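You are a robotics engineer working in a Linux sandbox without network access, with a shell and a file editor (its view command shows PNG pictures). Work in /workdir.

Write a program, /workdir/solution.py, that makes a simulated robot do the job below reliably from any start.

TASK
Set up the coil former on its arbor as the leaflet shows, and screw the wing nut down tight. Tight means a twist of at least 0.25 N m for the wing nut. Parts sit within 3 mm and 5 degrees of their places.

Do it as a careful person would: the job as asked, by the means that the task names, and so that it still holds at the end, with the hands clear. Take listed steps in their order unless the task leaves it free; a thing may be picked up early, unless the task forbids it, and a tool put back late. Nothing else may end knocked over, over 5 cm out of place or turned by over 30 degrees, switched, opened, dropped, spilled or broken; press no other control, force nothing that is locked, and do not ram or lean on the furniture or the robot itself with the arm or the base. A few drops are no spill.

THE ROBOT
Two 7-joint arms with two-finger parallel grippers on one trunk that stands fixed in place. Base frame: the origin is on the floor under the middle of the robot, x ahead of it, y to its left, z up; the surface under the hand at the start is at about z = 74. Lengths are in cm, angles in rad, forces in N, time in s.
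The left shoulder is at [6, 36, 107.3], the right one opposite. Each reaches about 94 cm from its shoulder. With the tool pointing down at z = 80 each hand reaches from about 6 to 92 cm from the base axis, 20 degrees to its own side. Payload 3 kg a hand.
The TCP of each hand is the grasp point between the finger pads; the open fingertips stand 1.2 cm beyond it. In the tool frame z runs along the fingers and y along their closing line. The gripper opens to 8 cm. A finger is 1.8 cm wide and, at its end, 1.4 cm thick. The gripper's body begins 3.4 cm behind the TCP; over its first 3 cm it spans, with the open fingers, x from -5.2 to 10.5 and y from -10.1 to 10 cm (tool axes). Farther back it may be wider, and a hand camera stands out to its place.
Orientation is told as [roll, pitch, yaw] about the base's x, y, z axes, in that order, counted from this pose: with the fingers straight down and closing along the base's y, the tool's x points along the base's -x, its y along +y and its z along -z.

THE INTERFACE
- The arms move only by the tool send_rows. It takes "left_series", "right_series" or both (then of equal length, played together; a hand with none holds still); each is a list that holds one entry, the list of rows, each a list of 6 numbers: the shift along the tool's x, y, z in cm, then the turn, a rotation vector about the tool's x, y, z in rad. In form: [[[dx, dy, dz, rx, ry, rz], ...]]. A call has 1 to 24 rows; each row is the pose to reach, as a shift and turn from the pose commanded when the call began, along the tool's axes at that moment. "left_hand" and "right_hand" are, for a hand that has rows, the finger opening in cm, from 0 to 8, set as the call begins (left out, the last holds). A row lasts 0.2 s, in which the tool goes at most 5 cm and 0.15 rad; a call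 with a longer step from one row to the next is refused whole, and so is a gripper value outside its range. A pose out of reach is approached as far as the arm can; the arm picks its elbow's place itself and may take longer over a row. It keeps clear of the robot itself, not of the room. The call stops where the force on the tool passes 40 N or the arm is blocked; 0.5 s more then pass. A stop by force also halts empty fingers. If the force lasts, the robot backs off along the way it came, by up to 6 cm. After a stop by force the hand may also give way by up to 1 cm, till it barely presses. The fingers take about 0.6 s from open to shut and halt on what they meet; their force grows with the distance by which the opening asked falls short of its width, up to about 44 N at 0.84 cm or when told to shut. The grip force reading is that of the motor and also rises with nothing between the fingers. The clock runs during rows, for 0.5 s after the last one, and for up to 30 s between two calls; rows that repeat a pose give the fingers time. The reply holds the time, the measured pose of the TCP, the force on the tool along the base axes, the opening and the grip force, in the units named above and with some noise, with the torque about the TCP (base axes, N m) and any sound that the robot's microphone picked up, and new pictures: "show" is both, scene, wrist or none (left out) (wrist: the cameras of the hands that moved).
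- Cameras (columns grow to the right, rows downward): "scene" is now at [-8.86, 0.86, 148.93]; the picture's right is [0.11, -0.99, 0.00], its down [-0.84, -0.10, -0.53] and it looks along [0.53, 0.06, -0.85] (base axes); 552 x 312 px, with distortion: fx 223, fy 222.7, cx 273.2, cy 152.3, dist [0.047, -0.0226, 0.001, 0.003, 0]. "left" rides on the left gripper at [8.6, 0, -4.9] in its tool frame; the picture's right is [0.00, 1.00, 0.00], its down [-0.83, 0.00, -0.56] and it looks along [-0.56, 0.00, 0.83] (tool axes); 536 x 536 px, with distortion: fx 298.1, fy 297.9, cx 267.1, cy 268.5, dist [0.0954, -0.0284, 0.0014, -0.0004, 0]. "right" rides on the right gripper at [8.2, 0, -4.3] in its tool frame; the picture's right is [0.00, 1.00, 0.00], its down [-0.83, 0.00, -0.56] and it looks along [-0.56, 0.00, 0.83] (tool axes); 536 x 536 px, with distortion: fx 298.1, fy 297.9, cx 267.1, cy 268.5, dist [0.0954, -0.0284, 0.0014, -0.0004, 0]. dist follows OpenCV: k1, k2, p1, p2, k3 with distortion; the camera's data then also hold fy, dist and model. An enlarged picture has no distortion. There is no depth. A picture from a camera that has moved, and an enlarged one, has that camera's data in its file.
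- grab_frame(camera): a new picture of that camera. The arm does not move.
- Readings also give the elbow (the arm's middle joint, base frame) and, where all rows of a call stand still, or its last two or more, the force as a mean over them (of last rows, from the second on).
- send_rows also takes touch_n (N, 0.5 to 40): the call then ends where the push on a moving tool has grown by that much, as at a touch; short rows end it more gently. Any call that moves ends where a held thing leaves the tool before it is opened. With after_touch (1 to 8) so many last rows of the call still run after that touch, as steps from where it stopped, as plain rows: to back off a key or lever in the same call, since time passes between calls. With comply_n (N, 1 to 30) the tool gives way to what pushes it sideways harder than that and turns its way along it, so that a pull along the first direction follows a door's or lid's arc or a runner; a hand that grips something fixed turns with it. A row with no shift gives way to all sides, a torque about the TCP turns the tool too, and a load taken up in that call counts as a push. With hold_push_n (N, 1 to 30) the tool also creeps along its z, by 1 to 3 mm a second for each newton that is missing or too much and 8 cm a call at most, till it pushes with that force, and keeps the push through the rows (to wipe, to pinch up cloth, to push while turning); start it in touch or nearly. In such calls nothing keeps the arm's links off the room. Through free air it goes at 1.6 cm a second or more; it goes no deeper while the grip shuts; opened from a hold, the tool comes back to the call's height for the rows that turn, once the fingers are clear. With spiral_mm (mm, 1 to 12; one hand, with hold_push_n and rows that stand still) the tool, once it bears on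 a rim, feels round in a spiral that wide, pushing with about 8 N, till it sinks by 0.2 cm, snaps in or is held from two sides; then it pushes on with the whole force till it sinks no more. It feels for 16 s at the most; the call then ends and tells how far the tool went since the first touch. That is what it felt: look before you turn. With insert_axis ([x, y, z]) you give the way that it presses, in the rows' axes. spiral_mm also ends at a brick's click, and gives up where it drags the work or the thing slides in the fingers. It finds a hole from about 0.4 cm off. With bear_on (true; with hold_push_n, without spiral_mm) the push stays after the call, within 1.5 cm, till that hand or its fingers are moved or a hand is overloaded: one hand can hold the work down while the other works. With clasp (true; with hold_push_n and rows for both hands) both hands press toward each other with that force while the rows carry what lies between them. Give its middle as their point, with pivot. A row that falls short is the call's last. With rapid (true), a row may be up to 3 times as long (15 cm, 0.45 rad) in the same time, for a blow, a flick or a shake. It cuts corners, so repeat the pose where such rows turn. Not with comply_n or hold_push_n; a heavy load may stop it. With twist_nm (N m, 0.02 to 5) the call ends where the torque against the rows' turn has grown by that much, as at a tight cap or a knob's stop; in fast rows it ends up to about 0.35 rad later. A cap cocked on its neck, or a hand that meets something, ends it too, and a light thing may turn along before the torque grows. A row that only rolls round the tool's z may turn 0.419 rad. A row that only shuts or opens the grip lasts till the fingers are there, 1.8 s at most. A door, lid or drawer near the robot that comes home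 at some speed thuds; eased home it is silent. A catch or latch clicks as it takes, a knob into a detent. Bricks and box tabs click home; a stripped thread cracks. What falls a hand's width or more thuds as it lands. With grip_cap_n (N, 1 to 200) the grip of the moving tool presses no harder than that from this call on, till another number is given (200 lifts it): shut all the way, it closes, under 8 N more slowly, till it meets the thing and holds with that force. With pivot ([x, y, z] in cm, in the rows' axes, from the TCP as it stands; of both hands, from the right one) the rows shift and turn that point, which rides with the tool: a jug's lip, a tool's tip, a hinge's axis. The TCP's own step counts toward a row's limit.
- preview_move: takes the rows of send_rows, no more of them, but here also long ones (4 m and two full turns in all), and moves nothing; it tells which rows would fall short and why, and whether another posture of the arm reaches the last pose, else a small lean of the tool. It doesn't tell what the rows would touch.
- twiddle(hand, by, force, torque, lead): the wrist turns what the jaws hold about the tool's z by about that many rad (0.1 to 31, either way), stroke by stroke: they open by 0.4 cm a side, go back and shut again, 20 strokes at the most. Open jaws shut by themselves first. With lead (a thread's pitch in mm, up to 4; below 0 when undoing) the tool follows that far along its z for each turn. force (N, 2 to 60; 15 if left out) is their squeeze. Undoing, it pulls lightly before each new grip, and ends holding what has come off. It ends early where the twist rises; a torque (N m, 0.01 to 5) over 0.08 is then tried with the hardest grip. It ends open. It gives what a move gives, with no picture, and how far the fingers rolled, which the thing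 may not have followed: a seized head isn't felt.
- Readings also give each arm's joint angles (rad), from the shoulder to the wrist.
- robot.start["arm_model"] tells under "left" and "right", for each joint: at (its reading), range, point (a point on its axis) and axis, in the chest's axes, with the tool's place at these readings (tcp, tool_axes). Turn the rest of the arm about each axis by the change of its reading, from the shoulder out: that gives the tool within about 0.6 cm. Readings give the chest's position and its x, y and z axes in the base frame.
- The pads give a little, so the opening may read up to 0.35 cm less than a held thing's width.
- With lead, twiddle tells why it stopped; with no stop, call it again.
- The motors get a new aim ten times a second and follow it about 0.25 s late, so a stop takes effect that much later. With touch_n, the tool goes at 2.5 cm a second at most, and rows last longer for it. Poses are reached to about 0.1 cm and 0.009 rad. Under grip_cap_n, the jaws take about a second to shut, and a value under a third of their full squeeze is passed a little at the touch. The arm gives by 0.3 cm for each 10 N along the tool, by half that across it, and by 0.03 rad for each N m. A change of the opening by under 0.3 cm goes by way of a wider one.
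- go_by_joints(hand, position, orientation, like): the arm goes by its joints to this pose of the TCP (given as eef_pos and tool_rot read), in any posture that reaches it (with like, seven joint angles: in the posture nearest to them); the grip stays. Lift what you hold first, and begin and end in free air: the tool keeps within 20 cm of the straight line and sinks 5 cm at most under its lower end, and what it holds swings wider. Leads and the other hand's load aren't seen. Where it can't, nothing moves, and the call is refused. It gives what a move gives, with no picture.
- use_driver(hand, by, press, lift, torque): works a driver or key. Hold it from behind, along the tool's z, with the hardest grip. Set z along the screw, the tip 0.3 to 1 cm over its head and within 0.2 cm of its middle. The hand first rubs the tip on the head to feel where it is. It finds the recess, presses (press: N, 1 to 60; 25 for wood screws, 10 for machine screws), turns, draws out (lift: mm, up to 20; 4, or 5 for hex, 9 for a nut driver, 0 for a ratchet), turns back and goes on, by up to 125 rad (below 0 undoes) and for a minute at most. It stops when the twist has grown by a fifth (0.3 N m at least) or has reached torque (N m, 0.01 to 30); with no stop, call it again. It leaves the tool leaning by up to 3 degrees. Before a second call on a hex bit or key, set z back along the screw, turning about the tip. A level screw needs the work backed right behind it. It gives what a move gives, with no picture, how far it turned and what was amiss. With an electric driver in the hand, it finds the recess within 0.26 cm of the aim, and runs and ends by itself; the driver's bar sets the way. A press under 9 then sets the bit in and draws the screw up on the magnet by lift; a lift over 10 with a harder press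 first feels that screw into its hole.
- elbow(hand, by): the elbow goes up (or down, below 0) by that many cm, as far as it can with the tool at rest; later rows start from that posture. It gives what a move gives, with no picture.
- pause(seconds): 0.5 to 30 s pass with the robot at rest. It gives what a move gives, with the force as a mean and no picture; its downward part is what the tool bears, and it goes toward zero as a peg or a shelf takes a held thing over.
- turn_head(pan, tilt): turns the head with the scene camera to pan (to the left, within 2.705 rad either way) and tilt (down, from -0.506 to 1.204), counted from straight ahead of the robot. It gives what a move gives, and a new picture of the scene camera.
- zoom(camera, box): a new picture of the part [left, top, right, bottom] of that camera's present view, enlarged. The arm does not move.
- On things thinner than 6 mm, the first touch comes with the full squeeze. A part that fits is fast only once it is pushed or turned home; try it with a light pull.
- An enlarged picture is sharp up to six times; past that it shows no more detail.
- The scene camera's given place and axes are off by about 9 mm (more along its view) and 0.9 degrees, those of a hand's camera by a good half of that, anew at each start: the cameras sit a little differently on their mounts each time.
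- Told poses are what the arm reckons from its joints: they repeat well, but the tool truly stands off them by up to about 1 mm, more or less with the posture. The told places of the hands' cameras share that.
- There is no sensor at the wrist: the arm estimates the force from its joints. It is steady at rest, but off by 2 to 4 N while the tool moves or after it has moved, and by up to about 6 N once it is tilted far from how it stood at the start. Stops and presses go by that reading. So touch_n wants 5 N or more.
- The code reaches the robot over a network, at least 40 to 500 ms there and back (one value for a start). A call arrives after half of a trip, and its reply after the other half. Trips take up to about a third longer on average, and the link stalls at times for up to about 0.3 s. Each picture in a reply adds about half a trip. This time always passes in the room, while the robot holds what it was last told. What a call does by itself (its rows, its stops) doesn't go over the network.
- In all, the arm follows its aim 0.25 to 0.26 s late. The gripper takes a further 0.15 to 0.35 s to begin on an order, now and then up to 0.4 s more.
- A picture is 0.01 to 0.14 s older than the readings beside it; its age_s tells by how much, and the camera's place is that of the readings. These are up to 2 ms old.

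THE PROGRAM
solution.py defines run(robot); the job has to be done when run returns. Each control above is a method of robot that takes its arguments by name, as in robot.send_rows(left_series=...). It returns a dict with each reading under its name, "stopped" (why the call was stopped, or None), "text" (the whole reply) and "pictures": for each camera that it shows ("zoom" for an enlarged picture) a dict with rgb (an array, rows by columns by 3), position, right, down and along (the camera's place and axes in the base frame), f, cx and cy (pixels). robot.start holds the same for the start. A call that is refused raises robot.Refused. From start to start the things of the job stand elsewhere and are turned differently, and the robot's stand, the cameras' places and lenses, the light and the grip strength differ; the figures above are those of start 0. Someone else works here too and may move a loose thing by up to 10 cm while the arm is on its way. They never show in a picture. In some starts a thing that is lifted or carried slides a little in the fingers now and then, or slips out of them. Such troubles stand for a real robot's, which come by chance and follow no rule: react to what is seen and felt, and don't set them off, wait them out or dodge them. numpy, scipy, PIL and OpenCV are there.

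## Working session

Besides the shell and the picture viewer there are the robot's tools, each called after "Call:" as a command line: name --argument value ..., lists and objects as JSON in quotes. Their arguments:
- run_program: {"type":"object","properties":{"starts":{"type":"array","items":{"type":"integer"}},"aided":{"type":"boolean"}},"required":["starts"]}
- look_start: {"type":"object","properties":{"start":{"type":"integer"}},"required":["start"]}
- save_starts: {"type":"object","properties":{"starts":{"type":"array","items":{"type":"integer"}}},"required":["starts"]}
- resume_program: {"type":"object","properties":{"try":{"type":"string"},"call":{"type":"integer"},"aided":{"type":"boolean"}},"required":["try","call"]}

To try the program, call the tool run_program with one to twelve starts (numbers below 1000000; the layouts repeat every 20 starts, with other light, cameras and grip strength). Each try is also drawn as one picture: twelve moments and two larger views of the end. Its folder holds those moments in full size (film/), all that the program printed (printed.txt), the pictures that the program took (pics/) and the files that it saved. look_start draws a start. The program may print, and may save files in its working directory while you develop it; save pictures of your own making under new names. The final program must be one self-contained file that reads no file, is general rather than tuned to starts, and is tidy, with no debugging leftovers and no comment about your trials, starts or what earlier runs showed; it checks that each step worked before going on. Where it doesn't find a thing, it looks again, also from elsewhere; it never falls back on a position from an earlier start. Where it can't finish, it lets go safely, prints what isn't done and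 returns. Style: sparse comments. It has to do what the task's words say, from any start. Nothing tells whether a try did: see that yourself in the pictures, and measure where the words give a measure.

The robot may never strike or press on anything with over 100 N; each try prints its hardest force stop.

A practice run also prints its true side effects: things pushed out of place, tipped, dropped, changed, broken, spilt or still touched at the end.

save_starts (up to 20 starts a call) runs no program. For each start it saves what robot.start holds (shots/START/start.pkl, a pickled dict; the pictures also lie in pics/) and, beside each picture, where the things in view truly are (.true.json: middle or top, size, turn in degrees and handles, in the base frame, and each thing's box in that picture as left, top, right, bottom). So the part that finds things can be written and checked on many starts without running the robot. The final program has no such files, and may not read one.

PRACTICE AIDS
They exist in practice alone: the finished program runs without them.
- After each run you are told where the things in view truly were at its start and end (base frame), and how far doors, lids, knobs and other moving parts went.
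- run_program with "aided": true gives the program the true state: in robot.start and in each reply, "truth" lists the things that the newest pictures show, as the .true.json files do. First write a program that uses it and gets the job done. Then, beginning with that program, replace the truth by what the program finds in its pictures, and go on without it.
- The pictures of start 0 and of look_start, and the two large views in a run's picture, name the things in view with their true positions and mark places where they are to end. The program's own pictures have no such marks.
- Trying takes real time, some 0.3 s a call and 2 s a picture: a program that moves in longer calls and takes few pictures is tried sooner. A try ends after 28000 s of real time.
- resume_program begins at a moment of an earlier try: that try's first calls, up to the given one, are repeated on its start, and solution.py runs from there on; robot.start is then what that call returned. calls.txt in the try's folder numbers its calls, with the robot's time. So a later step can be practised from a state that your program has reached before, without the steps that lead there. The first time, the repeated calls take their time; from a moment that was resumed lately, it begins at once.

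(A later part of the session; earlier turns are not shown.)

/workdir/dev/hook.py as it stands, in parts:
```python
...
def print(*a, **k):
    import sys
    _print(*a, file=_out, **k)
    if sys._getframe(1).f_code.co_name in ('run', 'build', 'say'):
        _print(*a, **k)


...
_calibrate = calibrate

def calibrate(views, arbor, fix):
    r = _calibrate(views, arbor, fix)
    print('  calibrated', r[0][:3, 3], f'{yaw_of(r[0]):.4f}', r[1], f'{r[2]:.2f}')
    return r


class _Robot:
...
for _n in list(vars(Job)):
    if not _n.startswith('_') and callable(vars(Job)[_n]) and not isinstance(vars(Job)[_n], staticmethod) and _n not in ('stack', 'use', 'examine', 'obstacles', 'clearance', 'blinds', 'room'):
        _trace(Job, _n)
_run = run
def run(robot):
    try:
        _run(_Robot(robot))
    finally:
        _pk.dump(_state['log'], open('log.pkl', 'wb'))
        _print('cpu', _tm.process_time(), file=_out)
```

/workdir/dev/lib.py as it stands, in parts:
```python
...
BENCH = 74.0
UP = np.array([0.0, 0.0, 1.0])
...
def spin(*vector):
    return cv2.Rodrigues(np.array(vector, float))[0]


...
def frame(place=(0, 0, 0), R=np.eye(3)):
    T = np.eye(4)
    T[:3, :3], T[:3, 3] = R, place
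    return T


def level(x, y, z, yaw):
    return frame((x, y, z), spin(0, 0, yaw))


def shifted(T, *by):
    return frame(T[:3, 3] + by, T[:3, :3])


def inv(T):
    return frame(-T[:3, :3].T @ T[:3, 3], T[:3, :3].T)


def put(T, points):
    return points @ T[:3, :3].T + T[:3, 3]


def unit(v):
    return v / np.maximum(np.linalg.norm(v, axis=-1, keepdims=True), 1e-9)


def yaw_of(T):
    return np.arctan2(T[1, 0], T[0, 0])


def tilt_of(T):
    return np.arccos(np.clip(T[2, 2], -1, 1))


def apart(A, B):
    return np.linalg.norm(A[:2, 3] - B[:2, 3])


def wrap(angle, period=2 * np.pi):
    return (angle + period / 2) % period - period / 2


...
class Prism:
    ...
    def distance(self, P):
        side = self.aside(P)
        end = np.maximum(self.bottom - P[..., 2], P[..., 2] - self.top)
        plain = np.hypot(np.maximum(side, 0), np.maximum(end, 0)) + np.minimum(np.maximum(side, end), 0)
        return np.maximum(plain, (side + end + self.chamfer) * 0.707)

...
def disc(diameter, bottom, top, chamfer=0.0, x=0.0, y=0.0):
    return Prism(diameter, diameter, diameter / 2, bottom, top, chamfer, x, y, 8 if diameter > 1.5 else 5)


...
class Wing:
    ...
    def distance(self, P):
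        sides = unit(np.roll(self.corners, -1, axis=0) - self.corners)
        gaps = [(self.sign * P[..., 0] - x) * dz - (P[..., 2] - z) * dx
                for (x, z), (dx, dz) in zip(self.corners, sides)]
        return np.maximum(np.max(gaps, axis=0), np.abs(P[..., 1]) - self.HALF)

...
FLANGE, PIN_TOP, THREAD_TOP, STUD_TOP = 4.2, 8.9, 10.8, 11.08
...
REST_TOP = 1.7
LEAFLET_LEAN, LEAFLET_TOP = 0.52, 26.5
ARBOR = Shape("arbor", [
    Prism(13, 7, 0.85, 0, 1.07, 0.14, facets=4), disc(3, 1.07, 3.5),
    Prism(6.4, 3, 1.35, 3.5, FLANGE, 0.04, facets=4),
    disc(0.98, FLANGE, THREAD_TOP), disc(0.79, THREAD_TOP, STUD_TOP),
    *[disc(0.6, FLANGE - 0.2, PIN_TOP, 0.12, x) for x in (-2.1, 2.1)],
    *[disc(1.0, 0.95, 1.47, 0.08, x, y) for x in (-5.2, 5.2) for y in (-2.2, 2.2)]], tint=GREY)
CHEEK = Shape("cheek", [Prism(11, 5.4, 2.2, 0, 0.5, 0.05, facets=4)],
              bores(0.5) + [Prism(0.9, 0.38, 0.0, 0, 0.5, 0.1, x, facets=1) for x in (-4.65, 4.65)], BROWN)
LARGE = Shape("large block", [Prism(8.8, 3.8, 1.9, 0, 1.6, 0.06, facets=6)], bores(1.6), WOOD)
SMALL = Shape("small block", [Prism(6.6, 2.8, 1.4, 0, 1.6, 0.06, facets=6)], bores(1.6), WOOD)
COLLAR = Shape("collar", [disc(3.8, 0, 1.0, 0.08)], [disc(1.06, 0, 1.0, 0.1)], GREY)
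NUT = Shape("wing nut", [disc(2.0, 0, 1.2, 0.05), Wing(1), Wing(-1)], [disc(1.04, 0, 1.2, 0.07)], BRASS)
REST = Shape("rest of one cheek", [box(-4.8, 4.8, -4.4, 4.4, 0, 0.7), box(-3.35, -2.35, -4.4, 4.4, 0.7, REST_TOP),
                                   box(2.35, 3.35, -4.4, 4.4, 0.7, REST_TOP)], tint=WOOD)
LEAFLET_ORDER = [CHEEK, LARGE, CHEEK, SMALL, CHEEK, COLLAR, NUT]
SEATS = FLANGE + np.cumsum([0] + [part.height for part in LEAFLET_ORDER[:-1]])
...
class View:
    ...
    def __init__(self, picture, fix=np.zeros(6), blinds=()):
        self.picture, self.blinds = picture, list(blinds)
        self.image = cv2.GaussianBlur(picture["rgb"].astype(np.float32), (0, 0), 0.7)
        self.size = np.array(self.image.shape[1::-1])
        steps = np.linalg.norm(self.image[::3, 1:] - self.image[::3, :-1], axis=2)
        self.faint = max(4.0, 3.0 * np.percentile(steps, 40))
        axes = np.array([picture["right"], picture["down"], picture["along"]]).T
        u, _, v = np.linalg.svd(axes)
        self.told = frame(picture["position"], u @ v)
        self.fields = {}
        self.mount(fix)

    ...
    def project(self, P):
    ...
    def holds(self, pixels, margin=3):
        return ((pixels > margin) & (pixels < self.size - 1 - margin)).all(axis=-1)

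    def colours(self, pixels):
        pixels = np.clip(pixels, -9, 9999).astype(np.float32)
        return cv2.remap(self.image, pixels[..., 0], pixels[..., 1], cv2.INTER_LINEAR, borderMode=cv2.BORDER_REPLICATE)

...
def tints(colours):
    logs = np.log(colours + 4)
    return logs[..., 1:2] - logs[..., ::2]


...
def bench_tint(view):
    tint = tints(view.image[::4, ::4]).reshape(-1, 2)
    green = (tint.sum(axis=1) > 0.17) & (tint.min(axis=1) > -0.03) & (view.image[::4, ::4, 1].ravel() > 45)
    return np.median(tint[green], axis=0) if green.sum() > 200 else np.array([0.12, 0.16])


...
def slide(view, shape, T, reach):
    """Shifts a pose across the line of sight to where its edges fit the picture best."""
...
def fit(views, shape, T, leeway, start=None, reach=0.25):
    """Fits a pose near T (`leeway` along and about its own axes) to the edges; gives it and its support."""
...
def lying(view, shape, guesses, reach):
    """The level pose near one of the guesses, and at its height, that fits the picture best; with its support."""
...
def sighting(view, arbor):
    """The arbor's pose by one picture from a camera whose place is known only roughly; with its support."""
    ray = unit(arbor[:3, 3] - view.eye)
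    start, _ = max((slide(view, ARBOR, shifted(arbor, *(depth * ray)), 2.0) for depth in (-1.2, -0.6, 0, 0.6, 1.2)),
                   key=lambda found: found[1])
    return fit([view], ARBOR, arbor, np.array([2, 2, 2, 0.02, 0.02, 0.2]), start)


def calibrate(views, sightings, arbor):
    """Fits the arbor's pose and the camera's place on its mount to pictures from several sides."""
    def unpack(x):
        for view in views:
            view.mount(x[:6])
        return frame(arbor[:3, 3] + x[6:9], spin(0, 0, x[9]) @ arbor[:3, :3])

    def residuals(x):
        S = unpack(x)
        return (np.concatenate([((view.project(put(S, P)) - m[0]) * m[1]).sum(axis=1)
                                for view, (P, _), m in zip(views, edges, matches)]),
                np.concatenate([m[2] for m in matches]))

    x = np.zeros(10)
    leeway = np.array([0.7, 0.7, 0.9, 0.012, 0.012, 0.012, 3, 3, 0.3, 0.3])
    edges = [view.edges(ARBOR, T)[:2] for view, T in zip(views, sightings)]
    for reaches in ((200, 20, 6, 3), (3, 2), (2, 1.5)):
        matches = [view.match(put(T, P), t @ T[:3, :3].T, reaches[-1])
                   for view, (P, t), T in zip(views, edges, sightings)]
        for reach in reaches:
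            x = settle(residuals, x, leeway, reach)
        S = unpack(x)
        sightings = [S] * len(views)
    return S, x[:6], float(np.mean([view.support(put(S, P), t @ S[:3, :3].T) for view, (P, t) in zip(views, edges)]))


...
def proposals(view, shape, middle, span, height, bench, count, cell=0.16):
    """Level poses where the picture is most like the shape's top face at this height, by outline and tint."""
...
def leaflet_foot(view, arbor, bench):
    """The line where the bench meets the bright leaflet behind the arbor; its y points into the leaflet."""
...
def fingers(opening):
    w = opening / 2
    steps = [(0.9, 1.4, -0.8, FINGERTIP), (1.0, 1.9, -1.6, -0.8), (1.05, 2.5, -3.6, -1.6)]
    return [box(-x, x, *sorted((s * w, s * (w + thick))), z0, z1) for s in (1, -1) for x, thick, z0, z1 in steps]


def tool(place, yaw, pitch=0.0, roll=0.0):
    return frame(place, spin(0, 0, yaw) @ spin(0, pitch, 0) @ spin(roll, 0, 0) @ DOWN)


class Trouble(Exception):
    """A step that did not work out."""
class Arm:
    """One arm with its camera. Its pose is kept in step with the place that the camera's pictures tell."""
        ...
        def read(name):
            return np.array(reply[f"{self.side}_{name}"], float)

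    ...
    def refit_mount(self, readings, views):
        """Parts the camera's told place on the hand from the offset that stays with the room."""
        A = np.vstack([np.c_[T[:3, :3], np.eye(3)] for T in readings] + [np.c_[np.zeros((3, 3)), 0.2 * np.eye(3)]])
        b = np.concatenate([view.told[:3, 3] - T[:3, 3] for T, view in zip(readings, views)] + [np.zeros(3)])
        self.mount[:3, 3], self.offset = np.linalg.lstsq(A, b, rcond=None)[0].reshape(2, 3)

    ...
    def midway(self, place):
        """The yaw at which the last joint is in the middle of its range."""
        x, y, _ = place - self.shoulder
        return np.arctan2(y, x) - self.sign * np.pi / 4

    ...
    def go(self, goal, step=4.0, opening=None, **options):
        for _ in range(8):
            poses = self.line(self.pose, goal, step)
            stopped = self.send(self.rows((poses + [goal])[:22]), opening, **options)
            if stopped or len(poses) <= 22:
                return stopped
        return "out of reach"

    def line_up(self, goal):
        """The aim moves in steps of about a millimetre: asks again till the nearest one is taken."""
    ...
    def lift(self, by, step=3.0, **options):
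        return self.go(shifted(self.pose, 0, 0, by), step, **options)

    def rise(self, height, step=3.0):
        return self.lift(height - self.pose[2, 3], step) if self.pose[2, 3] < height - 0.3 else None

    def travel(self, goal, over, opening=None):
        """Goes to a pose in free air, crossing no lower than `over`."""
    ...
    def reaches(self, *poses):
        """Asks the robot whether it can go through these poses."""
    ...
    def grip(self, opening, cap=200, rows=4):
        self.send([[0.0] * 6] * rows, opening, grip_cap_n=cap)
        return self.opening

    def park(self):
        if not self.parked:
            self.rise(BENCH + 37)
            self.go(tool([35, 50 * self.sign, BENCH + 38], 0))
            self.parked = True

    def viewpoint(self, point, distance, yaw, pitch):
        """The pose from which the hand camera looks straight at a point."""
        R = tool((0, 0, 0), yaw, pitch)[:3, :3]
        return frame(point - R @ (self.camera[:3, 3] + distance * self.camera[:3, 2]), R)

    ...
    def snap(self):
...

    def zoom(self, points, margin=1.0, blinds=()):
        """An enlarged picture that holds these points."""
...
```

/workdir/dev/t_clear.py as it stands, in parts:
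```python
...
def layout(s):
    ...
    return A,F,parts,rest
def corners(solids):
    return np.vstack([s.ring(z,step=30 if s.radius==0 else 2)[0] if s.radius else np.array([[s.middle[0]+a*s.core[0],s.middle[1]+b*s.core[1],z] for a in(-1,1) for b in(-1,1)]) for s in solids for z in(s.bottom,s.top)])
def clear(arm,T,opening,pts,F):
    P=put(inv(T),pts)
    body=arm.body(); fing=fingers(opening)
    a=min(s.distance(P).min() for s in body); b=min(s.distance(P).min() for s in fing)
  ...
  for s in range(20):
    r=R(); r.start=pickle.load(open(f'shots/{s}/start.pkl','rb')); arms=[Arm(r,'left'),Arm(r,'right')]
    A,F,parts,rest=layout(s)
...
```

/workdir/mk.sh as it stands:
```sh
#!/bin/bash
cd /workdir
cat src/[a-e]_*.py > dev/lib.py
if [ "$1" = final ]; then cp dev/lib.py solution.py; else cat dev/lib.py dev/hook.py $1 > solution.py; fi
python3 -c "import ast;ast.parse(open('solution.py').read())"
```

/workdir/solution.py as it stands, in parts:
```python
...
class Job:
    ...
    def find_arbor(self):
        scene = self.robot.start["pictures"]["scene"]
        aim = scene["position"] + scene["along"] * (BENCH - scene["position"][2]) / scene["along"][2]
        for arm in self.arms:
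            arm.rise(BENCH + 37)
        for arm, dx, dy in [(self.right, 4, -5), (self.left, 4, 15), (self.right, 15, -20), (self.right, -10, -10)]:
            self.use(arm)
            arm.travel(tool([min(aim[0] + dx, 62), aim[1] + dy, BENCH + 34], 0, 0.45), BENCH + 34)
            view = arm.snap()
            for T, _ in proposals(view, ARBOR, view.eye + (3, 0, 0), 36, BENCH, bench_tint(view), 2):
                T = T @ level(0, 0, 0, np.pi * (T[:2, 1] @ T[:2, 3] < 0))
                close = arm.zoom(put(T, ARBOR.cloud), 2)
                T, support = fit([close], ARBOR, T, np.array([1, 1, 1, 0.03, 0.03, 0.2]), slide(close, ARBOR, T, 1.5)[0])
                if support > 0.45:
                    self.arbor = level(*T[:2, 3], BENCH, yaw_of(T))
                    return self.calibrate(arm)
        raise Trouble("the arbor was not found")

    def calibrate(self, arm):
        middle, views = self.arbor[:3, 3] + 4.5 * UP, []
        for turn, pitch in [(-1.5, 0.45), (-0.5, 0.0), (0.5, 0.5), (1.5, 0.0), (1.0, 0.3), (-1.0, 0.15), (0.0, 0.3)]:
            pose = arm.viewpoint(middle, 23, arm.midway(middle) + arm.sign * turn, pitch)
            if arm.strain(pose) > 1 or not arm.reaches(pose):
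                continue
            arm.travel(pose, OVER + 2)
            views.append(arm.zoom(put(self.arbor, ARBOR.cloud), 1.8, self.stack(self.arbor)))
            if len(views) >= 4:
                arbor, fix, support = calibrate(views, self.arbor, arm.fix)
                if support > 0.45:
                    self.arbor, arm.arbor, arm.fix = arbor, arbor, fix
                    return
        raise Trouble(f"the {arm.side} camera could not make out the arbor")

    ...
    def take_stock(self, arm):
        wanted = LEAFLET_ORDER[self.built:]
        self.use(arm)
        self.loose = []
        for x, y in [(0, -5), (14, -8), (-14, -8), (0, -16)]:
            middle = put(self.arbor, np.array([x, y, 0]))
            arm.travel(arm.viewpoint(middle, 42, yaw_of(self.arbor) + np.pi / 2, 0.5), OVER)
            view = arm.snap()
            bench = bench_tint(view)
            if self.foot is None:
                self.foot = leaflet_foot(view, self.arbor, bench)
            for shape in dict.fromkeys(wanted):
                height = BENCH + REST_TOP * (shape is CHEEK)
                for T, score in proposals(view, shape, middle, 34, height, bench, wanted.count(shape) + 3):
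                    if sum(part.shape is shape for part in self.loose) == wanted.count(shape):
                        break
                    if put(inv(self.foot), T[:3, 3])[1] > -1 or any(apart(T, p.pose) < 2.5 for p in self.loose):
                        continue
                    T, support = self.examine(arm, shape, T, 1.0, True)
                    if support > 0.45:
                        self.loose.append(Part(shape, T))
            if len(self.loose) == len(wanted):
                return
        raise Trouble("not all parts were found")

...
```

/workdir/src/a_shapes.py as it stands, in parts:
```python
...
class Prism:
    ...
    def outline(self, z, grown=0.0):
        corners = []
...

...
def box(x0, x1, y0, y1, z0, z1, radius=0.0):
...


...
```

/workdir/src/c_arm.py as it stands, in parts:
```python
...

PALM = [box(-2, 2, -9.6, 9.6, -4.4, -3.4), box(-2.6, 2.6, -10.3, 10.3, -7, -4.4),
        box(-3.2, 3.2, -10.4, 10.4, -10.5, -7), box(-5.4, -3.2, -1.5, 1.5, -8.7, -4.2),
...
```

```bash
cd /workdir && cat > src/d_job.py <<'EOF'
# ---------------------------------------------------------------- the job

OVER = BENCH + 15.5
SEEN = 0.5
TIGHT = 0.45


class Part:
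    def __init__(self, shape, pose):
        self.shape, self.pose = shape, pose

    @property
    def points(self):
        return put(self.pose, self.shape.cloud)


class Grasp:
    """`approach` is the open hand in the part's frame, `held` the part in the hand once the fingers have centred it."""

    def __init__(self, shape, height, flip, turn, aside, shift, pitch, across):
        hold = tool((shift, 0, height + 0.5 * abs(pitch)), across * np.pi / 2, pitch)
        self.approach = level(0, 0, 0, flip + turn) @ shifted(hold, 0, aside, 0)
        self.held = inv(hold)
        self.span = (5.0 if shape is NUT else shape.length) if across else shape.width
        self.opening = min(8.0, self.span + 1.4 + 2 * abs(aside) + (shape is NUT) * 3.7 * abs(turn))
        self.upright = not (pitch or across)
        self.cost = 0.5 * abs(aside) + 0.3 * abs(shift) + 2 * abs(pitch) + 0.6 * across + (shape is NUT) * abs(turn)


def grasps(part):
    shape = part.shape
    height = {LARGE: 1.8, SMALL: 1.6}.get(shape, 0.8 if shape is CHEEK and part.pose[2, 3] > BENCH + 1 else 1.35)
    turns = {COLLAR: np.arange(0, 3, np.pi / 12), NUT: (0, 0.4, -0.4, 0.8, -0.8)}.get(shape, (0,))
    shifts = {CHEEK: (0, 1, -1), LARGE: (0, 1, -1, 2, -2), SMALL: (0, 1, -1)}.get(shape, (0,))
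    asides = {CHEEK: (0,), LARGE: (0, 1.2, -1.2)}.get(shape, (0, 1.6, -1.6))
    for flip, pitch in itertools.product((0, np.pi), (0, 0.25, -0.25, 0.5, -0.5)):
        for turn, aside, shift in itertools.product(turns, asides, shifts):
            if not (shape is NUT and turn and aside):
                yield Grasp(shape, height, flip, turn, aside, shift, pitch, False)
        if shape in (SMALL, NUT):
            yield Grasp(shape, height, flip, 0, 0, 0, pitch, True)


class Job:
    def __init__(self, robot):
        self.robot = robot
        self.left, self.right = self.arms = Arm(robot, "left"), Arm(robot, "right")
        self.arm = self.right
        self.arbor = self.foot = self.overview = self.load = None
        self.loose, self.rests = [], []
        self.built = 0

    def use(self, arm):
        for other in self.arms:
            if other is not arm:
                other.park()
        self.arm = arm
        if arm.arbor is None and self.arbor is not None:
            self.calibrate()

    def stack(self, arbor, count):
        return [(shape, shifted(arbor, 0, 0, seat)) for shape, seat in zip(LEAFLET_ORDER[:count], SEATS)]

    def blinds(self):
        return [(ARBOR, self.arm.arbor), *self.stack(self.arm.arbor, self.built)]

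    # finding things

    def find_arbor(self):
        scene = self.robot.start["pictures"]["scene"]
        aim = scene["position"] + scene["along"] * (BENCH - scene["position"][2]) / scene["along"][2]
        self.arbor = None
        for arm in self.arms:
            arm.rise(BENCH + 37)
        for arm, dx, dy in [(self.right, 4, -5), (self.left, 4, 15), (self.right, 15, -20), (self.right, -10, -10)]:
            self.use(arm)
            arm.travel(tool([min(aim[0] + dx, 62), aim[1] + dy, BENCH + 34], 0, 0.45), BENCH + 34)
            view = arm.snap()
            for T, _ in proposals(view, ARBOR, view.eye + (3, 0, 0), 36, BENCH, bench_tint(view), 2):
                T = T @ level(0, 0, 0, np.pi * (T[:2, 1] @ T[:2, 3] < 0))
                T, support = sighting(arm.zoom(put(T, ARBOR.cloud), 2), T)
                if support > 0.45:
                    self.arbor = level(*T[:2, 3], BENCH, yaw_of(T))
                    return self.calibrate()
        raise Trouble("the arbor was not found")

    def calibrate(self):
        arm, middle = self.arm, self.arbor[:3, 3] + 4.5 * UP
        views, sightings, readings = [], [], []
        for turn, pitch in [(-1.5, 0.45), (-0.5, 0.0), (0.5, 0.5), (1.5, 0.0), (1.0, 0.3), (-1.0, 0.15), (0.0, 0.3)]:
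            pose = arm.viewpoint(middle, 23, arm.midway(middle) + arm.sign * turn, pitch)
            if arm.strain(pose) > 1 or not arm.reaches(pose):
                continue
            arm.travel(pose, OVER + 2)
            view = arm.zoom(put(self.arbor, ARBOR.cloud), 1.8, self.stack(self.arbor, self.built))
            T, support = sighting(view, self.arbor)
            if support > 0.45:
                views, sightings, readings = views + [view], sightings + [T], readings + [arm.reading]
            if len(views) >= 4:
                arbor, fix, support = calibrate(views, sightings, self.arbor)
                if support > SEEN:
                    self.arbor, arm.arbor, arm.fix = arbor, arbor, fix
                    return arm.refit_mount(readings, views)
        raise Trouble(f"the {arm.side} camera could not make out the arbor")

    def take_stock(self):
        """Finds the parts that are not yet on the arbor."""
        arm, wanted = self.arm, LEAFLET_ORDER[self.built:]
        self.loose = []
        for x, y in [(0, -5), (14, -8), (-14, -8), (0, -16)]:
            middle = put(self.arbor, np.array([x, y, 0]))
            pose = arm.viewpoint(middle, 42, yaw_of(self.arbor) + np.pi / 2, 0.5)
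            if arm.strain(pose) > 1:
                continue
            arm.travel(pose, OVER)
            view = arm.snap()
            if self.foot is None:
                self.overview, self.foot = view, leaflet_foot(view, self.arbor, bench_tint(view))
            if self.foot is not None:
                for shape in dict.fromkeys(wanted):
                    self.spot(view, middle, shape, wanted.count(shape))
            if len(self.loose) == len(wanted):
                self.rests = self.rests or [Part(REST, shifted(part.pose, 0, 0, -REST_TOP))
                                            for part in self.loose if part.pose[2, 3] > BENCH + 1]
                return
        raise Trouble("not all parts were found")

    def spot(self, view, middle, shape, count):
        height = BENCH + REST_TOP * (shape is CHEEK)
        for T, _ in proposals(view, shape, middle, 34, height, bench_tint(view), count + 3):
            if sum(part.shape is shape for part in self.loose) == count:
                break
            taken = [self.arbor] + [part.pose for part in self.loose]
            if put(inv(self.foot), T[:3, 3])[1] < -1 and all(apart(T, S) > 2.5 for S in taken):
                T, support = self.examine(shape, T, 1.0, True)
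                if support > SEEN:
                    self.loose.append(Part(shape, T))

    def examine(self, shape, T, reach, anew=False):
        view = self.arm.zoom(put(T, shape.cloud), reach + 0.5, self.blinds())
        guesses = [T]
        if anew and shape is NUT:
            guesses = [T @ level(0, 0, 0, yaw) for yaw in np.arange(0, np.pi, np.pi / 14)]
        if anew and shape is CHEEK:
            ray = T[:3, 3] - view.eye
            guesses.append(shifted(T, *(ray * (BENCH - T[2, 3]) / ray[2])))
        return lying(view, shape, guesses, reach)

    def in_hand(self):
        """Measures anew how the load sits in the fingers."""
        arm, shape = self.arm, self.load.shape
        T = arm.pose @ self.load.pose
        view = arm.zoom(put(T, shape.cloud), 0.8)
        leeway = np.array([0.7, 0.15, 0.4, 0.03, 0.15, 0 if shape is COLLAR else 0.05])
        found = [fit([view], shape, T, leeway)]
        for tilt in (0, 0.12, -0.12, 0.3, -0.3):
            if found[-1][1] < 0.72:
                found.append(fit([view], shape, T, leeway, slide(view, shape, T @ frame(R=spin(0, tilt, 0)), 1.0)[0]))
        T, support = max(found, key=lambda entry: entry[1])
        if support < SEEN:
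            raise Trouble(f"the {shape.name} does not sit in the fingers as it should")
        self.load.pose = inv(arm.pose) @ T

    # planning

    def obstacles(self, part, step):
        """Points of all else near a part, as things will stand at this step."""
        later = LEAFLET_ORDER[step:]
        things = [Part(ARBOR, self.arbor), *[Part(*entry) for entry in self.stack(self.arbor, step)], *self.rests,
                  *[other for other in self.loose if other is not part and other.shape in later]]
        points = np.vstack([thing.points for thing in things])
        return points[np.argsort(np.linalg.norm(points[:, :2] - part.pose[:2, 3], axis=1))[:2500]]

    def room(self, arm, T, opening, points):
        """The least gap between the hand and the points, the leaflet or the bench."""
        body, jaws = arm.body(), fingers(opening)
        P = put(inv(T), points)
        hull, tips = put(T, corners(body)), put(T, corners(jaws))
        _, y, z = put(inv(self.foot), np.vstack([hull, tips])).T
        return min(min(solid.distance(P).min() for solid in body + jaws),
                   (z * np.sin(LEAFLET_LEAN) - y * np.cos(LEAFLET_LEAN)).min(),
                   hull[:, 2].min() - BENCH, tips[:, 2].min() - BENCH + 1)

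    def upright_over(self, arm, arbor):
        """The arbor's pose, end for end if that spares the wrist."""
        return min((arbor @ level(0, 0, 0, yaw) for yaw in (0, np.pi)),
                   key=lambda S: abs(wrap(yaw_of(S) - arm.midway(S[:3, 3]))))

    def plans(self, part, step, to_fit):
        """Arms and grasps that can take a part at this step, the best first; with to_fit, on to the arbor."""
        points, found = self.obstacles(part, step), []
        for arm, grasp in itertools.product(self.arms, grasps(part)):
            T = part.pose @ grasp.approach
            poses = [T, shifted(T, 0, 0, 14)]
            if to_fit:
                poses.append(self.upright_over(arm, self.arbor) @ tool((0, 0, PIN_TOP), 0))
            strain = max(map(arm.strain, poses))
            if strain < 1 and (grasp.upright or not to_fit):
                room = self.room(arm, T, grasp.opening, points)
                if room > 0.35:
                    cost = grasp.cost + 2 * max(0, 1 - room) + max(strain, 4 * strain - 2.55) + 0.4 * (arm is not self.arm)
                    found.append((cost, arm, grasp))
        return [entry[1:] for entry in sorted(found, key=lambda entry: entry[0])]

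    def free_spots(self, part):
        """Places of bare bench in front of the arbor, the nearest first."""
        points, bench = self.obstacles(part, self.built), bench_tint(self.overview)
        around = np.vstack([disc(d, 0, 1).outline(0) for d in np.arange(2, part.shape.length + 5, 2)])
        spots = [self.arbor @ level(x, y, 0, 0) for x in range(-24, 25, 3) for y in range(-9, -25, -3)]
        for spot in sorted(spots, key=lambda spot: apart(spot, part.pose)):
            pixels = self.overview.project(put(spot, around))
            bare = np.linalg.norm(tints(self.overview.colours(pixels[None])[0]) - bench, axis=1) < 0.15
            gap = np.linalg.norm(points[:, :2] - spot[:2, 3], axis=1).min() - part.shape.length / 2
            if gap > 4 and apart(spot, self.arbor) > 13 and (bare & self.overview.holds(pixels)).mean() > 0.95:
                yield spot

    # handling

    def pick(self, part, plans):
        """Takes a part by the first plan that the arm can follow."""
        for arm, grasp in plans[:12]:
            self.use(arm)
            T = part.pose @ grasp.approach
            if arm.reaches(shifted(T, 0, 0, 14), T):
                break
        else:
            raise Trouble(f"the {part.shape.name} is out of reach")
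        arm.travel(shifted(T, 0, 0, 7), max(OVER, T[2, 3] + 7), grasp.opening)
        self.confirm(part, 1.0)
        T = part.pose @ grasp.approach
        if self.room(arm, T, grasp.opening, self.obstacles(part, self.built)) < 0.2:
            raise Trouble(f"there is no room to take the {part.shape.name}")
        arm.go(shifted(T, 0, 0, 5), 1.5)
        if arm.go(T, 0.5, touch_n=9):
            raise Trouble(f"the hand met something over the {part.shape.name}")
        self.confirm(part, 0.5)
        if abs(arm.grip(0) - grasp.span + 0.1) > 0.4:
            arm.grip(grasp.opening)
            raise Trouble(f"the fingers missed the {part.shape.name}")
        self.loose.remove(part)
        self.load = Part(part.shape, grasp.held)
        if arm.lift(3, 1.0):
            raise Trouble(f"the {part.shape.name} did not come up")

    def confirm(self, part, reach):
        T, support = self.examine(part.shape, part.pose, reach)
        if support < SEEN or apart(T, part.pose) > 1.5 * reach:
            raise Trouble(f"the {part.shape.name} is not where it was")
        part.pose = T

    def release(self):
        self.arm.grip(min(8.0, self.arm.opening + 1.2))
        self.load = None
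        self.arm.rise(OVER, 2.0)

    def lay_down(self):
        """Sets the load on bare bench, where it can be taken anew."""
        arm, shape, held = self.arm, self.load.shape, self.load.pose
        for spot in self.free_spots(Part(shape, arm.pose @ held)):
            for yaw in sorted(np.arange(4) * np.pi / 2, key=lambda yaw: arm.strain(spot @ level(0, 0, 0, yaw) @ inv(held))):
                part = Part(shape, spot @ level(0, 0, 0, yaw))
                T = part.pose @ inv(held)
                if (arm.strain(T) < 0.9 and self.room(arm, T, 8, self.obstacles(part, self.built)) > 0.8
                        and self.plans(part, max(self.built, LEAFLET_ORDER.index(shape)), True)):
                    arm.travel(shifted(T, 0, 0, 2.5), OVER)
                    arm.go(shifted(T, 0, 0, -0.1), 0.3, touch_n=7)
                    self.release()
                    return self.loose.append(part)
        raise Trouble(f"there is no free place for the {shape.name}")

    def nudge(self, part):
        """Slides a part out of the gap between arbor and leaflet with the back of a finger."""
        points, shoves = self.obstacles(part, self.built), []
        for arm, way, length, pitch in itertools.product(self.arms, (1, -1), (6, 5, 4, 3, 2), (0, 0.25, -0.25)):
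            heading = way * self.arbor[:3, 0]
            back = ((part.pose[:3, 3] - part.points) @ heading).max() + 6.0
            start = tool(part.pose[:3, 3] - back * heading + (1.45 + 0.5 * abs(pitch)) * UP,
                         yaw_of(self.arbor) + np.pi / 2, pitch)
            path = [shifted(start, *(k * heading)) for k in np.linspace(0, length + 0.6, 4)]
            end = shifted(part.pose, *(length * heading))
            out = abs(put(inv(self.arbor), end[:3, 3])[0])
            if (out < 14 and arm.strain(start) < 1 and part.shape.distance(put(inv(end), points)).min() > 0.3
                    and all(self.room(arm, T, 8, points) > 0.35 for T in path)):
                shoves.append((out - abs(pitch) - (arm is not self.arm), arm, path, end))
        if not shoves:
            raise Trouble(f"there is no way to get at the {part.shape.name}")
        _, arm, path, end = max(shoves, key=lambda shove: shove[0])
        self.use(arm)
        arm.travel(shifted(path[0], 0, 0, 11), OVER, 8)
        if arm.go(path[0], 0.5, touch_n=9) or arm.go(path[-1], 0.4, touch_n=12):
            raise Trouble(f"the hand met something beside the {part.shape.name}")
        arm.go(shifted(path[-1], *(0.4 * unit(path[0][:3, 3] - path[-1][:3, 3]))), 0.5)
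        self.take_stock()

    def make_way(self):
        """Moves one part that could not be taken when its turn comes. Tells whether there was one."""
        for step, shape in list(enumerate(LEAFLET_ORDER))[self.built:]:
            parts = [part for part in self.loose if part.shape is shape]
            stuck = [part for part in parts if not self.plans(part, step, True)]
            if len(parts) - len(stuck) < LEAFLET_ORDER[self.built:step + 1].count(shape):
                plans = self.plans(stuck[0], self.built, False)
                if plans:
                    self.pick(stuck[0], plans)
                    self.lay_down()
                else:
                    self.nudge(stuck[0])
                return True
        return False

    # building

    def bring_over(self, seat, aside=(0, 0, 0)):
        """Holds the load level just over the stud. Gives the height of its underside."""
        arm = self.arm
        arm.travel(shifted(seat, 0, 0, STUD_TOP + 1.0) @ inv(self.load.pose), STUD_TOP + BENCH + 3)
        self.in_hand()
        goal = seat @ level(*aside[:2], STUD_TOP + 0.6, aside[2]) @ inv(self.load.pose)
        if arm.go(goal, 0.5, touch_n=15):
            raise Trouble(f"the {self.load.shape.name} met something over the stud")
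        arm.line_up(goal)

    def underside(self):
        return (inv(self.arm.arbor) @ self.arm.pose @ self.load.pose)[2, 3]

    def slip_on(self):
        """Lowers the load over stud and pins as far as the hand can follow, and lets it slide home."""
        arm, shape = self.arm, self.load.shape
        seat = self.upright_over(arm, arm.arbor)
        arm.rise(OVER)
        for aside in [(0, 0, 0), (0, 0, 0), (0.15, 0, 0), (-0.15, 0, 0), (0, 0.15, 0.03), (0, -0.15, -0.03)]:
            self.bring_over(seat, aside)
            lowest = max(SEATS[self.built] + 0.05, self.underside() - (arm.pose[2, 3] - BENCH - STUD_TOP + 3.15))
            arm.lift(lowest - self.underside(), 0.3, touch_n=18)
            if self.underside() < max(lowest + 0.35, PIN_TOP - 1.0):
                return self.release()
            if arm.opening < shape.width - 0.6:
                break
        raise Trouble(f"the {shape.name} would not go on the arbor")

    def on_arbor(self):
        """Looks for the part of this step on the arbor; gives its pose there, or None."""
        arm, shape, seat = self.arm, LEAFLET_ORDER[self.built], SEATS[self.built]
        S = self.upright_over(arm, arm.arbor)
        arm.travel(S @ tool((0, 0, OVER - BENCH + 1), 0), OVER, 8)
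        view = arm.zoom(put(S, shape.cloud + seat * UP), 3, [(ARBOR, arm.arbor)])
        leeway = np.array([0.05, 0.05, 0.4, 0.04, 0.04, 0 if shape is COLLAR else 0.1])
        T, support = fit([view], shape, shifted(S, 0, 0, seat), leeway)
        if support < SEEN:
            guesses = [shifted(S, 0, 0, z) for z in np.arange(seat + 0.5, STUD_TOP + 0.3, 0.5)]
            guesses += [S @ level(0, 0, PIN_TOP, yaw) for yaw in np.arange(0.12, 3.1, 0.12) * (shape is not COLLAR)]
            T, support = max((fit([view], shape, T, leeway) for T in guesses), key=lambda found: found[1])
        return T if support > SEEN else None

    def check_step(self):
        """Counts the step as done if its part is seen in its seat. Tells whether the part is on the arbor at all."""
        T = self.on_arbor()
        if T is None:
            return False
        if abs(T[2, 3] - self.arm.arbor[2, 3] - SEATS[self.built]) < 0.25 and tilt_of(T) < 0.07:
            self.built += 1
        else:
            self.loose.append(Part(LEAFLET_ORDER[self.built], T))
        return True

    def next_step(self):
        shape = LEAFLET_ORDER[self.built]
        choices = [(part, self.plans(part, self.built, True)) for part in self.loose if part.shape is shape]
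        part, plans = min(choices, key=lambda entry: (not entry[1], apart(entry[0].pose, self.arbor)))
        self.pick(part, plans)
        if shape is NUT:
            return self.screw_down()
        self.slip_on()
        if not self.check_step():
            raise Trouble(f"the {shape.name} is not on the arbor")

    def screw_down(self):
        arm = self.arm
        arm.rise(OVER)
        self.bring_over(self.upright_over(arm, arm.arbor))
        raise SystemExit

    def recover(self):
        arm = self.arm
        if self.load is not None:
            if arm.grip(0) > 1.0:
                self.lay_down()
            self.load = None
        arm.rise(OVER, 2.0)

    def build(self):
        troubles, in_doubt = 0, True
        while self.built < len(LEAFLET_ORDER):
            try:
                if in_doubt:
                    self.recover()
                    if self.arm.arbor is None:
                        self.find_arbor()
                    self.take_stock()
                    in_doubt = False
                if not self.make_way():
                    self.next_step()
            except (Trouble, self.robot.Refused) as trouble:
                print(f"Trouble: {trouble}")
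                troubles, in_doubt = troubles + 1, True
                if troubles > 3:
                    return


def run(robot):
    Job(robot).build()
EOF
python3 - <<'EOF'
p='/workdir/src/c_arm.py'
s=open(p).read()
s=s.replace('''def tool(place''','''def corners(solids):
    return np.vstack([solid.outline(z) for solid in solids for z in (solid.bottom, solid.top)])


def tool(place''')
open(p,'w').write(s)
p='/workdir/dev/hook.py'
s=open(p).read()
s=s.replace('''def calibrate(views, arbor, fix):
    r = _calibrate(views, arbor, fix)''','''def calibrate(views, sightings, arbor):
    r = _calibrate(views, sightings, arbor)''')
s=s.replace("('stack', 'use', 'examine', 'obstacles', 'clearance', 'blinds', 'room')","('stack', 'use', 'examine', 'obstacles', 'plans', 'blinds', 'room', 'upright_over', 'underside', 'confirm', 'spot')")
s=s.replace('''        _run(_Robot(robot))
''','''        _run(_Robot(robot))
    except SystemExit:
        pass
''')
open(p,'w').write(s)
EOF
cat > dev/t_plan.py <<'EOF'
import sys,time,pickle; sys.path.insert(0,'dev')
from t_clear import layout
from lib import *
np.set_printoptions(precision=2,suppress=True,linewidth=200)
class R: pass
for s in map(int,sys.argv[1:]) if sys.argv[1:] else range(20):
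    r=R(); r.start=pickle.load(open(f'shots/{s}/start.pkl','rb'))
    job=Job(r); A,F,parts,rest=layout(s)
    job.arbor,job.foot=A,F
    job.loose=[Part(a,b) for a,b in parts]
    job.rests=[Part(REST,shifted(p.pose,0,0,-1.7)) for p in job.loose if p.shape is CHEEK]
    t=time.time(); out=[]
    for p in job.loose:
        step=LEAFLET_ORDER.index(p.shape)
        pl=job.plans(p,step,True)
        tag=''
        if not pl: pl=job.plans(p,0,False); tag='MOVE '
        if not pl: out.append(p.shape.name+':NUDGE'); continue
        a,g=pl[0]
        if tag or a.side=='left' or g.cost>0: out.append(f"{p.shape.name}:{tag}{a.side[0]} c{g.cost:.1f} room{job.room(a,p.pose@g.approach,g.opening,job.obstacles(p,0 if tag else step)):.1f}")
    print(s,len(job.loose),f'{time.time()-t:.1f}s',out)
EOF
./mk.sh && python3 dev/t_plan.py
```

```text
0 7 2.5s ['large block:l c0.0 room1.6', 'collar:MOVE r c0.8 room0.6']
1 7 0.9s ['cheek:l c0.0 room0.6', 'cheek:MOVE l c0.5 room0.5']
2 7 0.8s ['wing nut:l c0.8 room0.4']
3 7 0.7s ['cheek:l c0.0 room0.6']
4 7 0.9s ['wing nut:l c0.0 room1.1']
5 7 0.9s ['small block:r c1.1 room0.6', 'wing nut:r c0.8 room0.8']
6 7 0.9s ['large block:r c0.6 room0.6', 'small block:r c1.1 room0.7', 'cheek:NUDGE']
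7 7 0.8s ['small block:r c0.8 room0.9']
8 7 2.5s ['cheek:l c0.0 room0.6', 'collar:MOVE r c0.0 room0.8']
9 7 1.1s ['large block:r c0.9 room0.5', 'collar:l c0.0 room1.1', 'wing nut:NUDGE']
10 7 0.6s ['cheek:l c0.0 room0.6', 'cheek:l c0.0 room0.6']
11 7 0.8s []
12 7 0.7s ['cheek:l c0.0 room0.6']
13 7 0.7s ['large block:r c0.6 room1.2', 'cheek:l c0.0 room0.6', 'cheek:l c0.0 room0.6']
14 7 2.7s ['collar:MOVE r c0.8 room0.6', 'wing nut:r c0.8 room0.6']
15 7 0.8s ['cheek:l c0.0 room0.6', 'cheek:l c0.0 room0.6']
16 7 1.1s ['small block:NUDGE']
17 7 0.8s ['cheek:l c0.0 room0.6', 'wing nut:l c0.0 room0.8']
18 7 0.8s ['cheek:l c0.0 room0.6', 'cheek:l c0.0 room0.6', 'cheek:l c0.0 room0.6']
19 7 1.1s ['collar:r c0.8 room1.1', 'wing nut:MOVE r c0.6 room1.1']
```

```bash
cd /workdir && cat > dev/t_plan2.py <<'EOF'
import sys,time,pickle; sys.path.insert(0,'dev')
from t_clear import layout
from lib import *
np.set_printoptions(precision=2,suppress=True,linewidth=200)
class R: pass
for s in range(20):
    r=R(); r.start=pickle.load(open(f'shots/{s}/start.pkl','rb'))
    job=Job(r); A,F,parts,rest=layout(s)
    job.arbor,job.foot=A,F
    job.loose=[Part(a,b) for a,b in parts]
    job.rests=[Part(REST,shifted(p.pose,0,0,-1.7)) for p in job.loose if p.shape is CHEEK]
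    print(s,'arbor',A[:2,3],[round(a.strain(job.upright_over(a,A)@tool((0,0,8.9),0)),2) for a in job.arms])
    for p in job.loose:
        if p.shape is not CHEEK: continue
        o=[]
        for a in job.arms:
            for f in (0,np.pi):
                T=p.pose@tool((0,0,.8),f)
                o.append((round(a.strain(T),2),round(a.strain(shifted(T,0,0,14)),2),round(job.room(a,T,6.8,job.obstacles(p,0)),1)))
        if s in (1,6,8,10,18): print('   ',p.pose[:3,3],round(np.degrees(yaw_of(p.pose))),np.array(o).tolist())
EOF
python3 dev/t_plan2.py
```

```text
0 arbor [46.  4.] [np.float64(0.52), np.float64(0.46)]
1 arbor [56. 14.] [np.float64(0.48), np.float64(0.68)]
    [43.9 28.  75.7] -84 [[0.7, 0.73, 0.6], [1.01, 1.01, 0.6], [1.13, 1.13, 0.6], [0.83, 0.81, 0.6]]
    [52.6 29.1 75.7] -82 [[0.56, 0.57, 0.6], [1.0, 1.0, 0.6], [1.18, 1.18, 0.6], [1.06, 1.04, 0.6]]
    [61.3 30.3 75.7] -80 [[0.46, 0.47, 0.1], [0.99, 0.99, 0.1], [1.36, 1.34, 0.1], [1.36, 1.34, 0.1]]
2 arbor [ 51. -11.] [np.float64(0.51), np.float64(0.51)]
3 arbor [46.  9.] [np.float64(0.56), np.float64(0.43)]
4 arbor [46.  4.] [np.float64(0.52), np.float64(0.46)]
5 arbor [51. -6.] [np.float64(0.42), np.float64(0.48)]
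6 arbor [51.  9.] [np.float64(0.5), np.float64(0.47)]
    [38.9 25.7 75.7] -96 [[0.8, 0.85, 0.6], [0.96, 0.96, 0.6], [1.03, 1.03, 0.6], [0.68, 0.66, 0.6]]
    [47.7 25.1 75.7] -94 [[0.62, 0.64, 0.6], [0.96, 0.96, 0.6], [1.09, 1.09, 0.6], [0.82, 0.79, 0.6]]
    [56.5 24.5 75.7] -92 [[0.5, 0.51, 0.1], [0.96, 0.96, 0.1], [1.14, 1.14, 0.1], [1.01, 0.98, 0.1]]
7 arbor [51. -1.] [np.float64(0.44), np.float64(0.46)]
8 arbor [51.  9.] [np.float64(0.5), np.float64(0.47)]
    [34.8 23.1 75.7] -72 [[0.88, 0.95, 0.6], [1.17, 1.17, 0.6], [1.18, 1.18, 0.6], [0.55, 0.53, 0.6]]
    [43.1 26.1 75.7] -70 [[0.7, 0.74, 0.6], [1.12, 1.12, 0.6], [1.15, 1.15, 0.6], [0.76, 0.74, 0.6]]
    [51.4 29.  75.7] -68 [[0.57, 0.59, 0.6], [1.09, 1.09, 0.6], [1.11, 1.11, 0.6], [1.03, 1.0, 0.6]]
9 arbor [46. -6.] [np.float64(0.45), np.float64(0.53)]
10 arbor [71. -1.] [np.float64(0.82), np.float64(0.79)]
    [56.8 17.1 75.7] -72 [[0.47, 0.48, 0.6], [1.14, 1.14, 0.6], [1.08, 1.08, 0.6], [0.8, 0.78, 0.6]]
    [65.1 20.1 75.7] -70 [[0.43, 0.42, 0.6], [1.12, 1.12, 0.6], [1.13, 1.1, 0.6], [1.13, 1.1, 0.6]]
    [73.4 23.  75.7] -68 [[0.64, 0.62, 0.6], [1.11, 1.11, 0.6], [1.54, 1.51, 0.6], [1.54, 1.51, 0.6]]
11 arbor [56. -1.] [np.float64(0.44), np.float64(0.42)]
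12 arbor [56.  4.] [np.float64(0.43), np.float64(0.48)]
13 arbor [71. -1.] [np.float64(0.82), np.float64(0.79)]
14 arbor [46. -1.] [np.float64(0.48), np.float64(0.49)]
15 arbor [51. 14.] [np.float64(0.53), np.float64(0.57)]
16 arbor [51. -1.] [np.float64(0.44), np.float64(0.46)]
17 arbor [56. -1.] [np.float64(0.44), np.float64(0.42)]
18 arbor [63.1 -2. ] [np.float64(0.61), np.float64(0.55)]
    [62.7 17.2 75.7] -132 [[0.45, 0.45, 0.6], [0.73, 0.73, 0.6], [0.97, 0.94, 0.6], [0.97, 0.94, 0.6]]
    [69.4 11.5 75.7] -130 [[0.62, 0.6, 0.6], [0.76, 0.76, 0.6], [1.03, 1.0, 0.6], [1.03, 1.0, 0.6]]
    [76.2  5.9 75.7] -128 [[0.91, 0.89, 0.6], [0.91, 0.89, 0.6], [1.14, 1.11, 0.6], [1.14, 1.11, 0.6]]
19 arbor [46. -1.] [np.float64(0.48), np.float64(0.49)]
```

```bash
cd /workdir && python3 - <<'EOF'
p='src/d_job.py'
s=open(p).read()
s=s.replace("asides = {CHEEK: (0,),","asides = {CHEEK: (0, 0.6, -0.6),")
a=s.index("    def make_way"); b=s.index("    # building")
s=s[:a]+'''    def make_way(self):
        """Moves one part that could not be taken when its turn comes. Tells whether it moved one."""
        for step, shape in list(enumerate(LEAFLET_ORDER))[self.built:]:
            parts = [part for part in self.loose if part.shape is shape]
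            if (shape is CHEEK and step > self.built) or any(self.plans(part, step, True) for part in parts):
                continue
            for part in parts:
                plans = self.plans(part, self.built, False)
                if plans:
                    self.pick(part, plans)
                    self.lay_down()
                if plans or self.nudge(part):
                    return True
        return False

'''+s[b:]
s=s.replace('''with the back of a finger."""''','''with the back of a finger, if there is room."""''')
s=s.replace('''            raise Trouble(f"there is no way to get at the {part.shape.name}")
''','''            return False
''').replace('''0.5)
        self.take_stock()
''','''0.5)
        self.loose = []
        self.take_stock()
        return True
''')
s=s.replace('''LEAFLET_ORDER[self.built:]
        self.loose = []
''','''LEAFLET_ORDER[self.built:]
''')
s=s.replace('''                    self.recover()
                    if self.arm.arbor is None:
                        self.find_arbor()
                    self.take_stock()
''','''                    self.recover()
                    self.loose = []
                    if self.arbor is None:
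                        self.find_arbor()
                    for arm in self.arms:
                        if arm.arbor is None:
                            self.use(arm)
                    self.use(self.right)
                    if self.rests:
                        self.check_step()
                    self.take_stock()
''')
s=s.replace("0.4 * (arm is not self.arm)","0.5 * (arm is self.left)")
open(p,'w').write(s)
p='src/c_arm.py'
s=open(p).read()
s=s.replace("box(-2.6, 2.6, -10.3, 10.3, -7, -4.4)","box(-2.6, 2.6, -10.1, 10.1, -7, -4.4)")
open(p,'w').write(s)
EOF
./mk.sh
```

```text
(no output)
```

Call:
run_program --starts '[4]' --aided true

```text
start 4: the program ran to its end; ended at 331 s after 238 calls; force stops 0; side effects: cf nut on the floor; picture: runs/015_start4/film.png
truly, at the start (base frame, cm): former cheek middle [28.1, 26.5, 75.9], turned -108.0 degrees; large former block middle [38.0, -6.2, 74.8], turned -156.0 degrees; former cheek middle [36.5, 24.0, 75.9], turned -106.0 degrees; small former block middle [29.9, 3.5, 74.8], turned -16.0 degrees; former cheek middle [45.0, 21.6, 75.9], turned -104.0 degrees; clamp collar middle [32.4, 10.7, 74.5], turned -151.0 degrees; wing nut middle [26.6, -19.7, 75.2], turned 64.0 degrees; clutch spindle middle [46.0, 57.3, 79.6], turned -90.0 degrees; gear cover middle [46.0, 59.0, 79.8], turned -90.0 degrees; scrap tray middle [48.5, 43.0, 75.2], turned -90.0 degrees; stripped gear middle [46.0, 59.7, 78.6], turned -90.0 degrees; gearbox leaflet middle [68.4, 59.0, 87.3], turned -90.0 degrees; coil former leaflet middle [68.7, 1.5, 87.3], turned -91.0 degrees; cheek rest middle [36.5, 24.0, 74.8], turned -106.0 degrees; new gear middle [47.0, 73.5, 77.0], turned -90.0 degrees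; gear block middle [47.0, 73.5, 74.9], turned -90.0 degrees
truly, at the end (base frame, cm): former cheek middle [46.0, 4.0, 82.6], turned -90.0 degrees; former cheek middle [46.0, 4.0, 80.5], turned -90.0 degrees; former cheek middle [46.0, 4.0, 78.4], turned -90.0 degrees; clamp collar middle [46.0, 4.0, 83.3], turned -108.0 degrees; gear cover middle [46.0, 59.0, 79.8], turned -90.0 degrees; clutch spindle middle [46.0, 57.3, 79.6], turned -90.0 degrees; stripped gear middle [46.0, 59.7, 78.6], turned -90.0 degrees; cheek rest middle [36.6, 24.0, 74.8], turned -106.0 degrees; scrap tray middle [48.5, 43.0, 75.2], turned -90.0 degrees; new gear middle [47.0, 73.5, 77.0], turned -90.0 degrees; gearbox leaflet middle [68.4, 59.0, 87.3], turned -90.0 degrees; coil former leaflet middle [68.7, 1.5, 87.3], turned -91.0 degrees
Trouble: the cheek does not sit in the fingers as it should
Trouble: the collar did not come up
Trouble: the left hand did not get to its place (stopped in row 2 (left hand): the held thing left the tool; the commanded pose is now the measured one)
Trouble: not all parts were found
```

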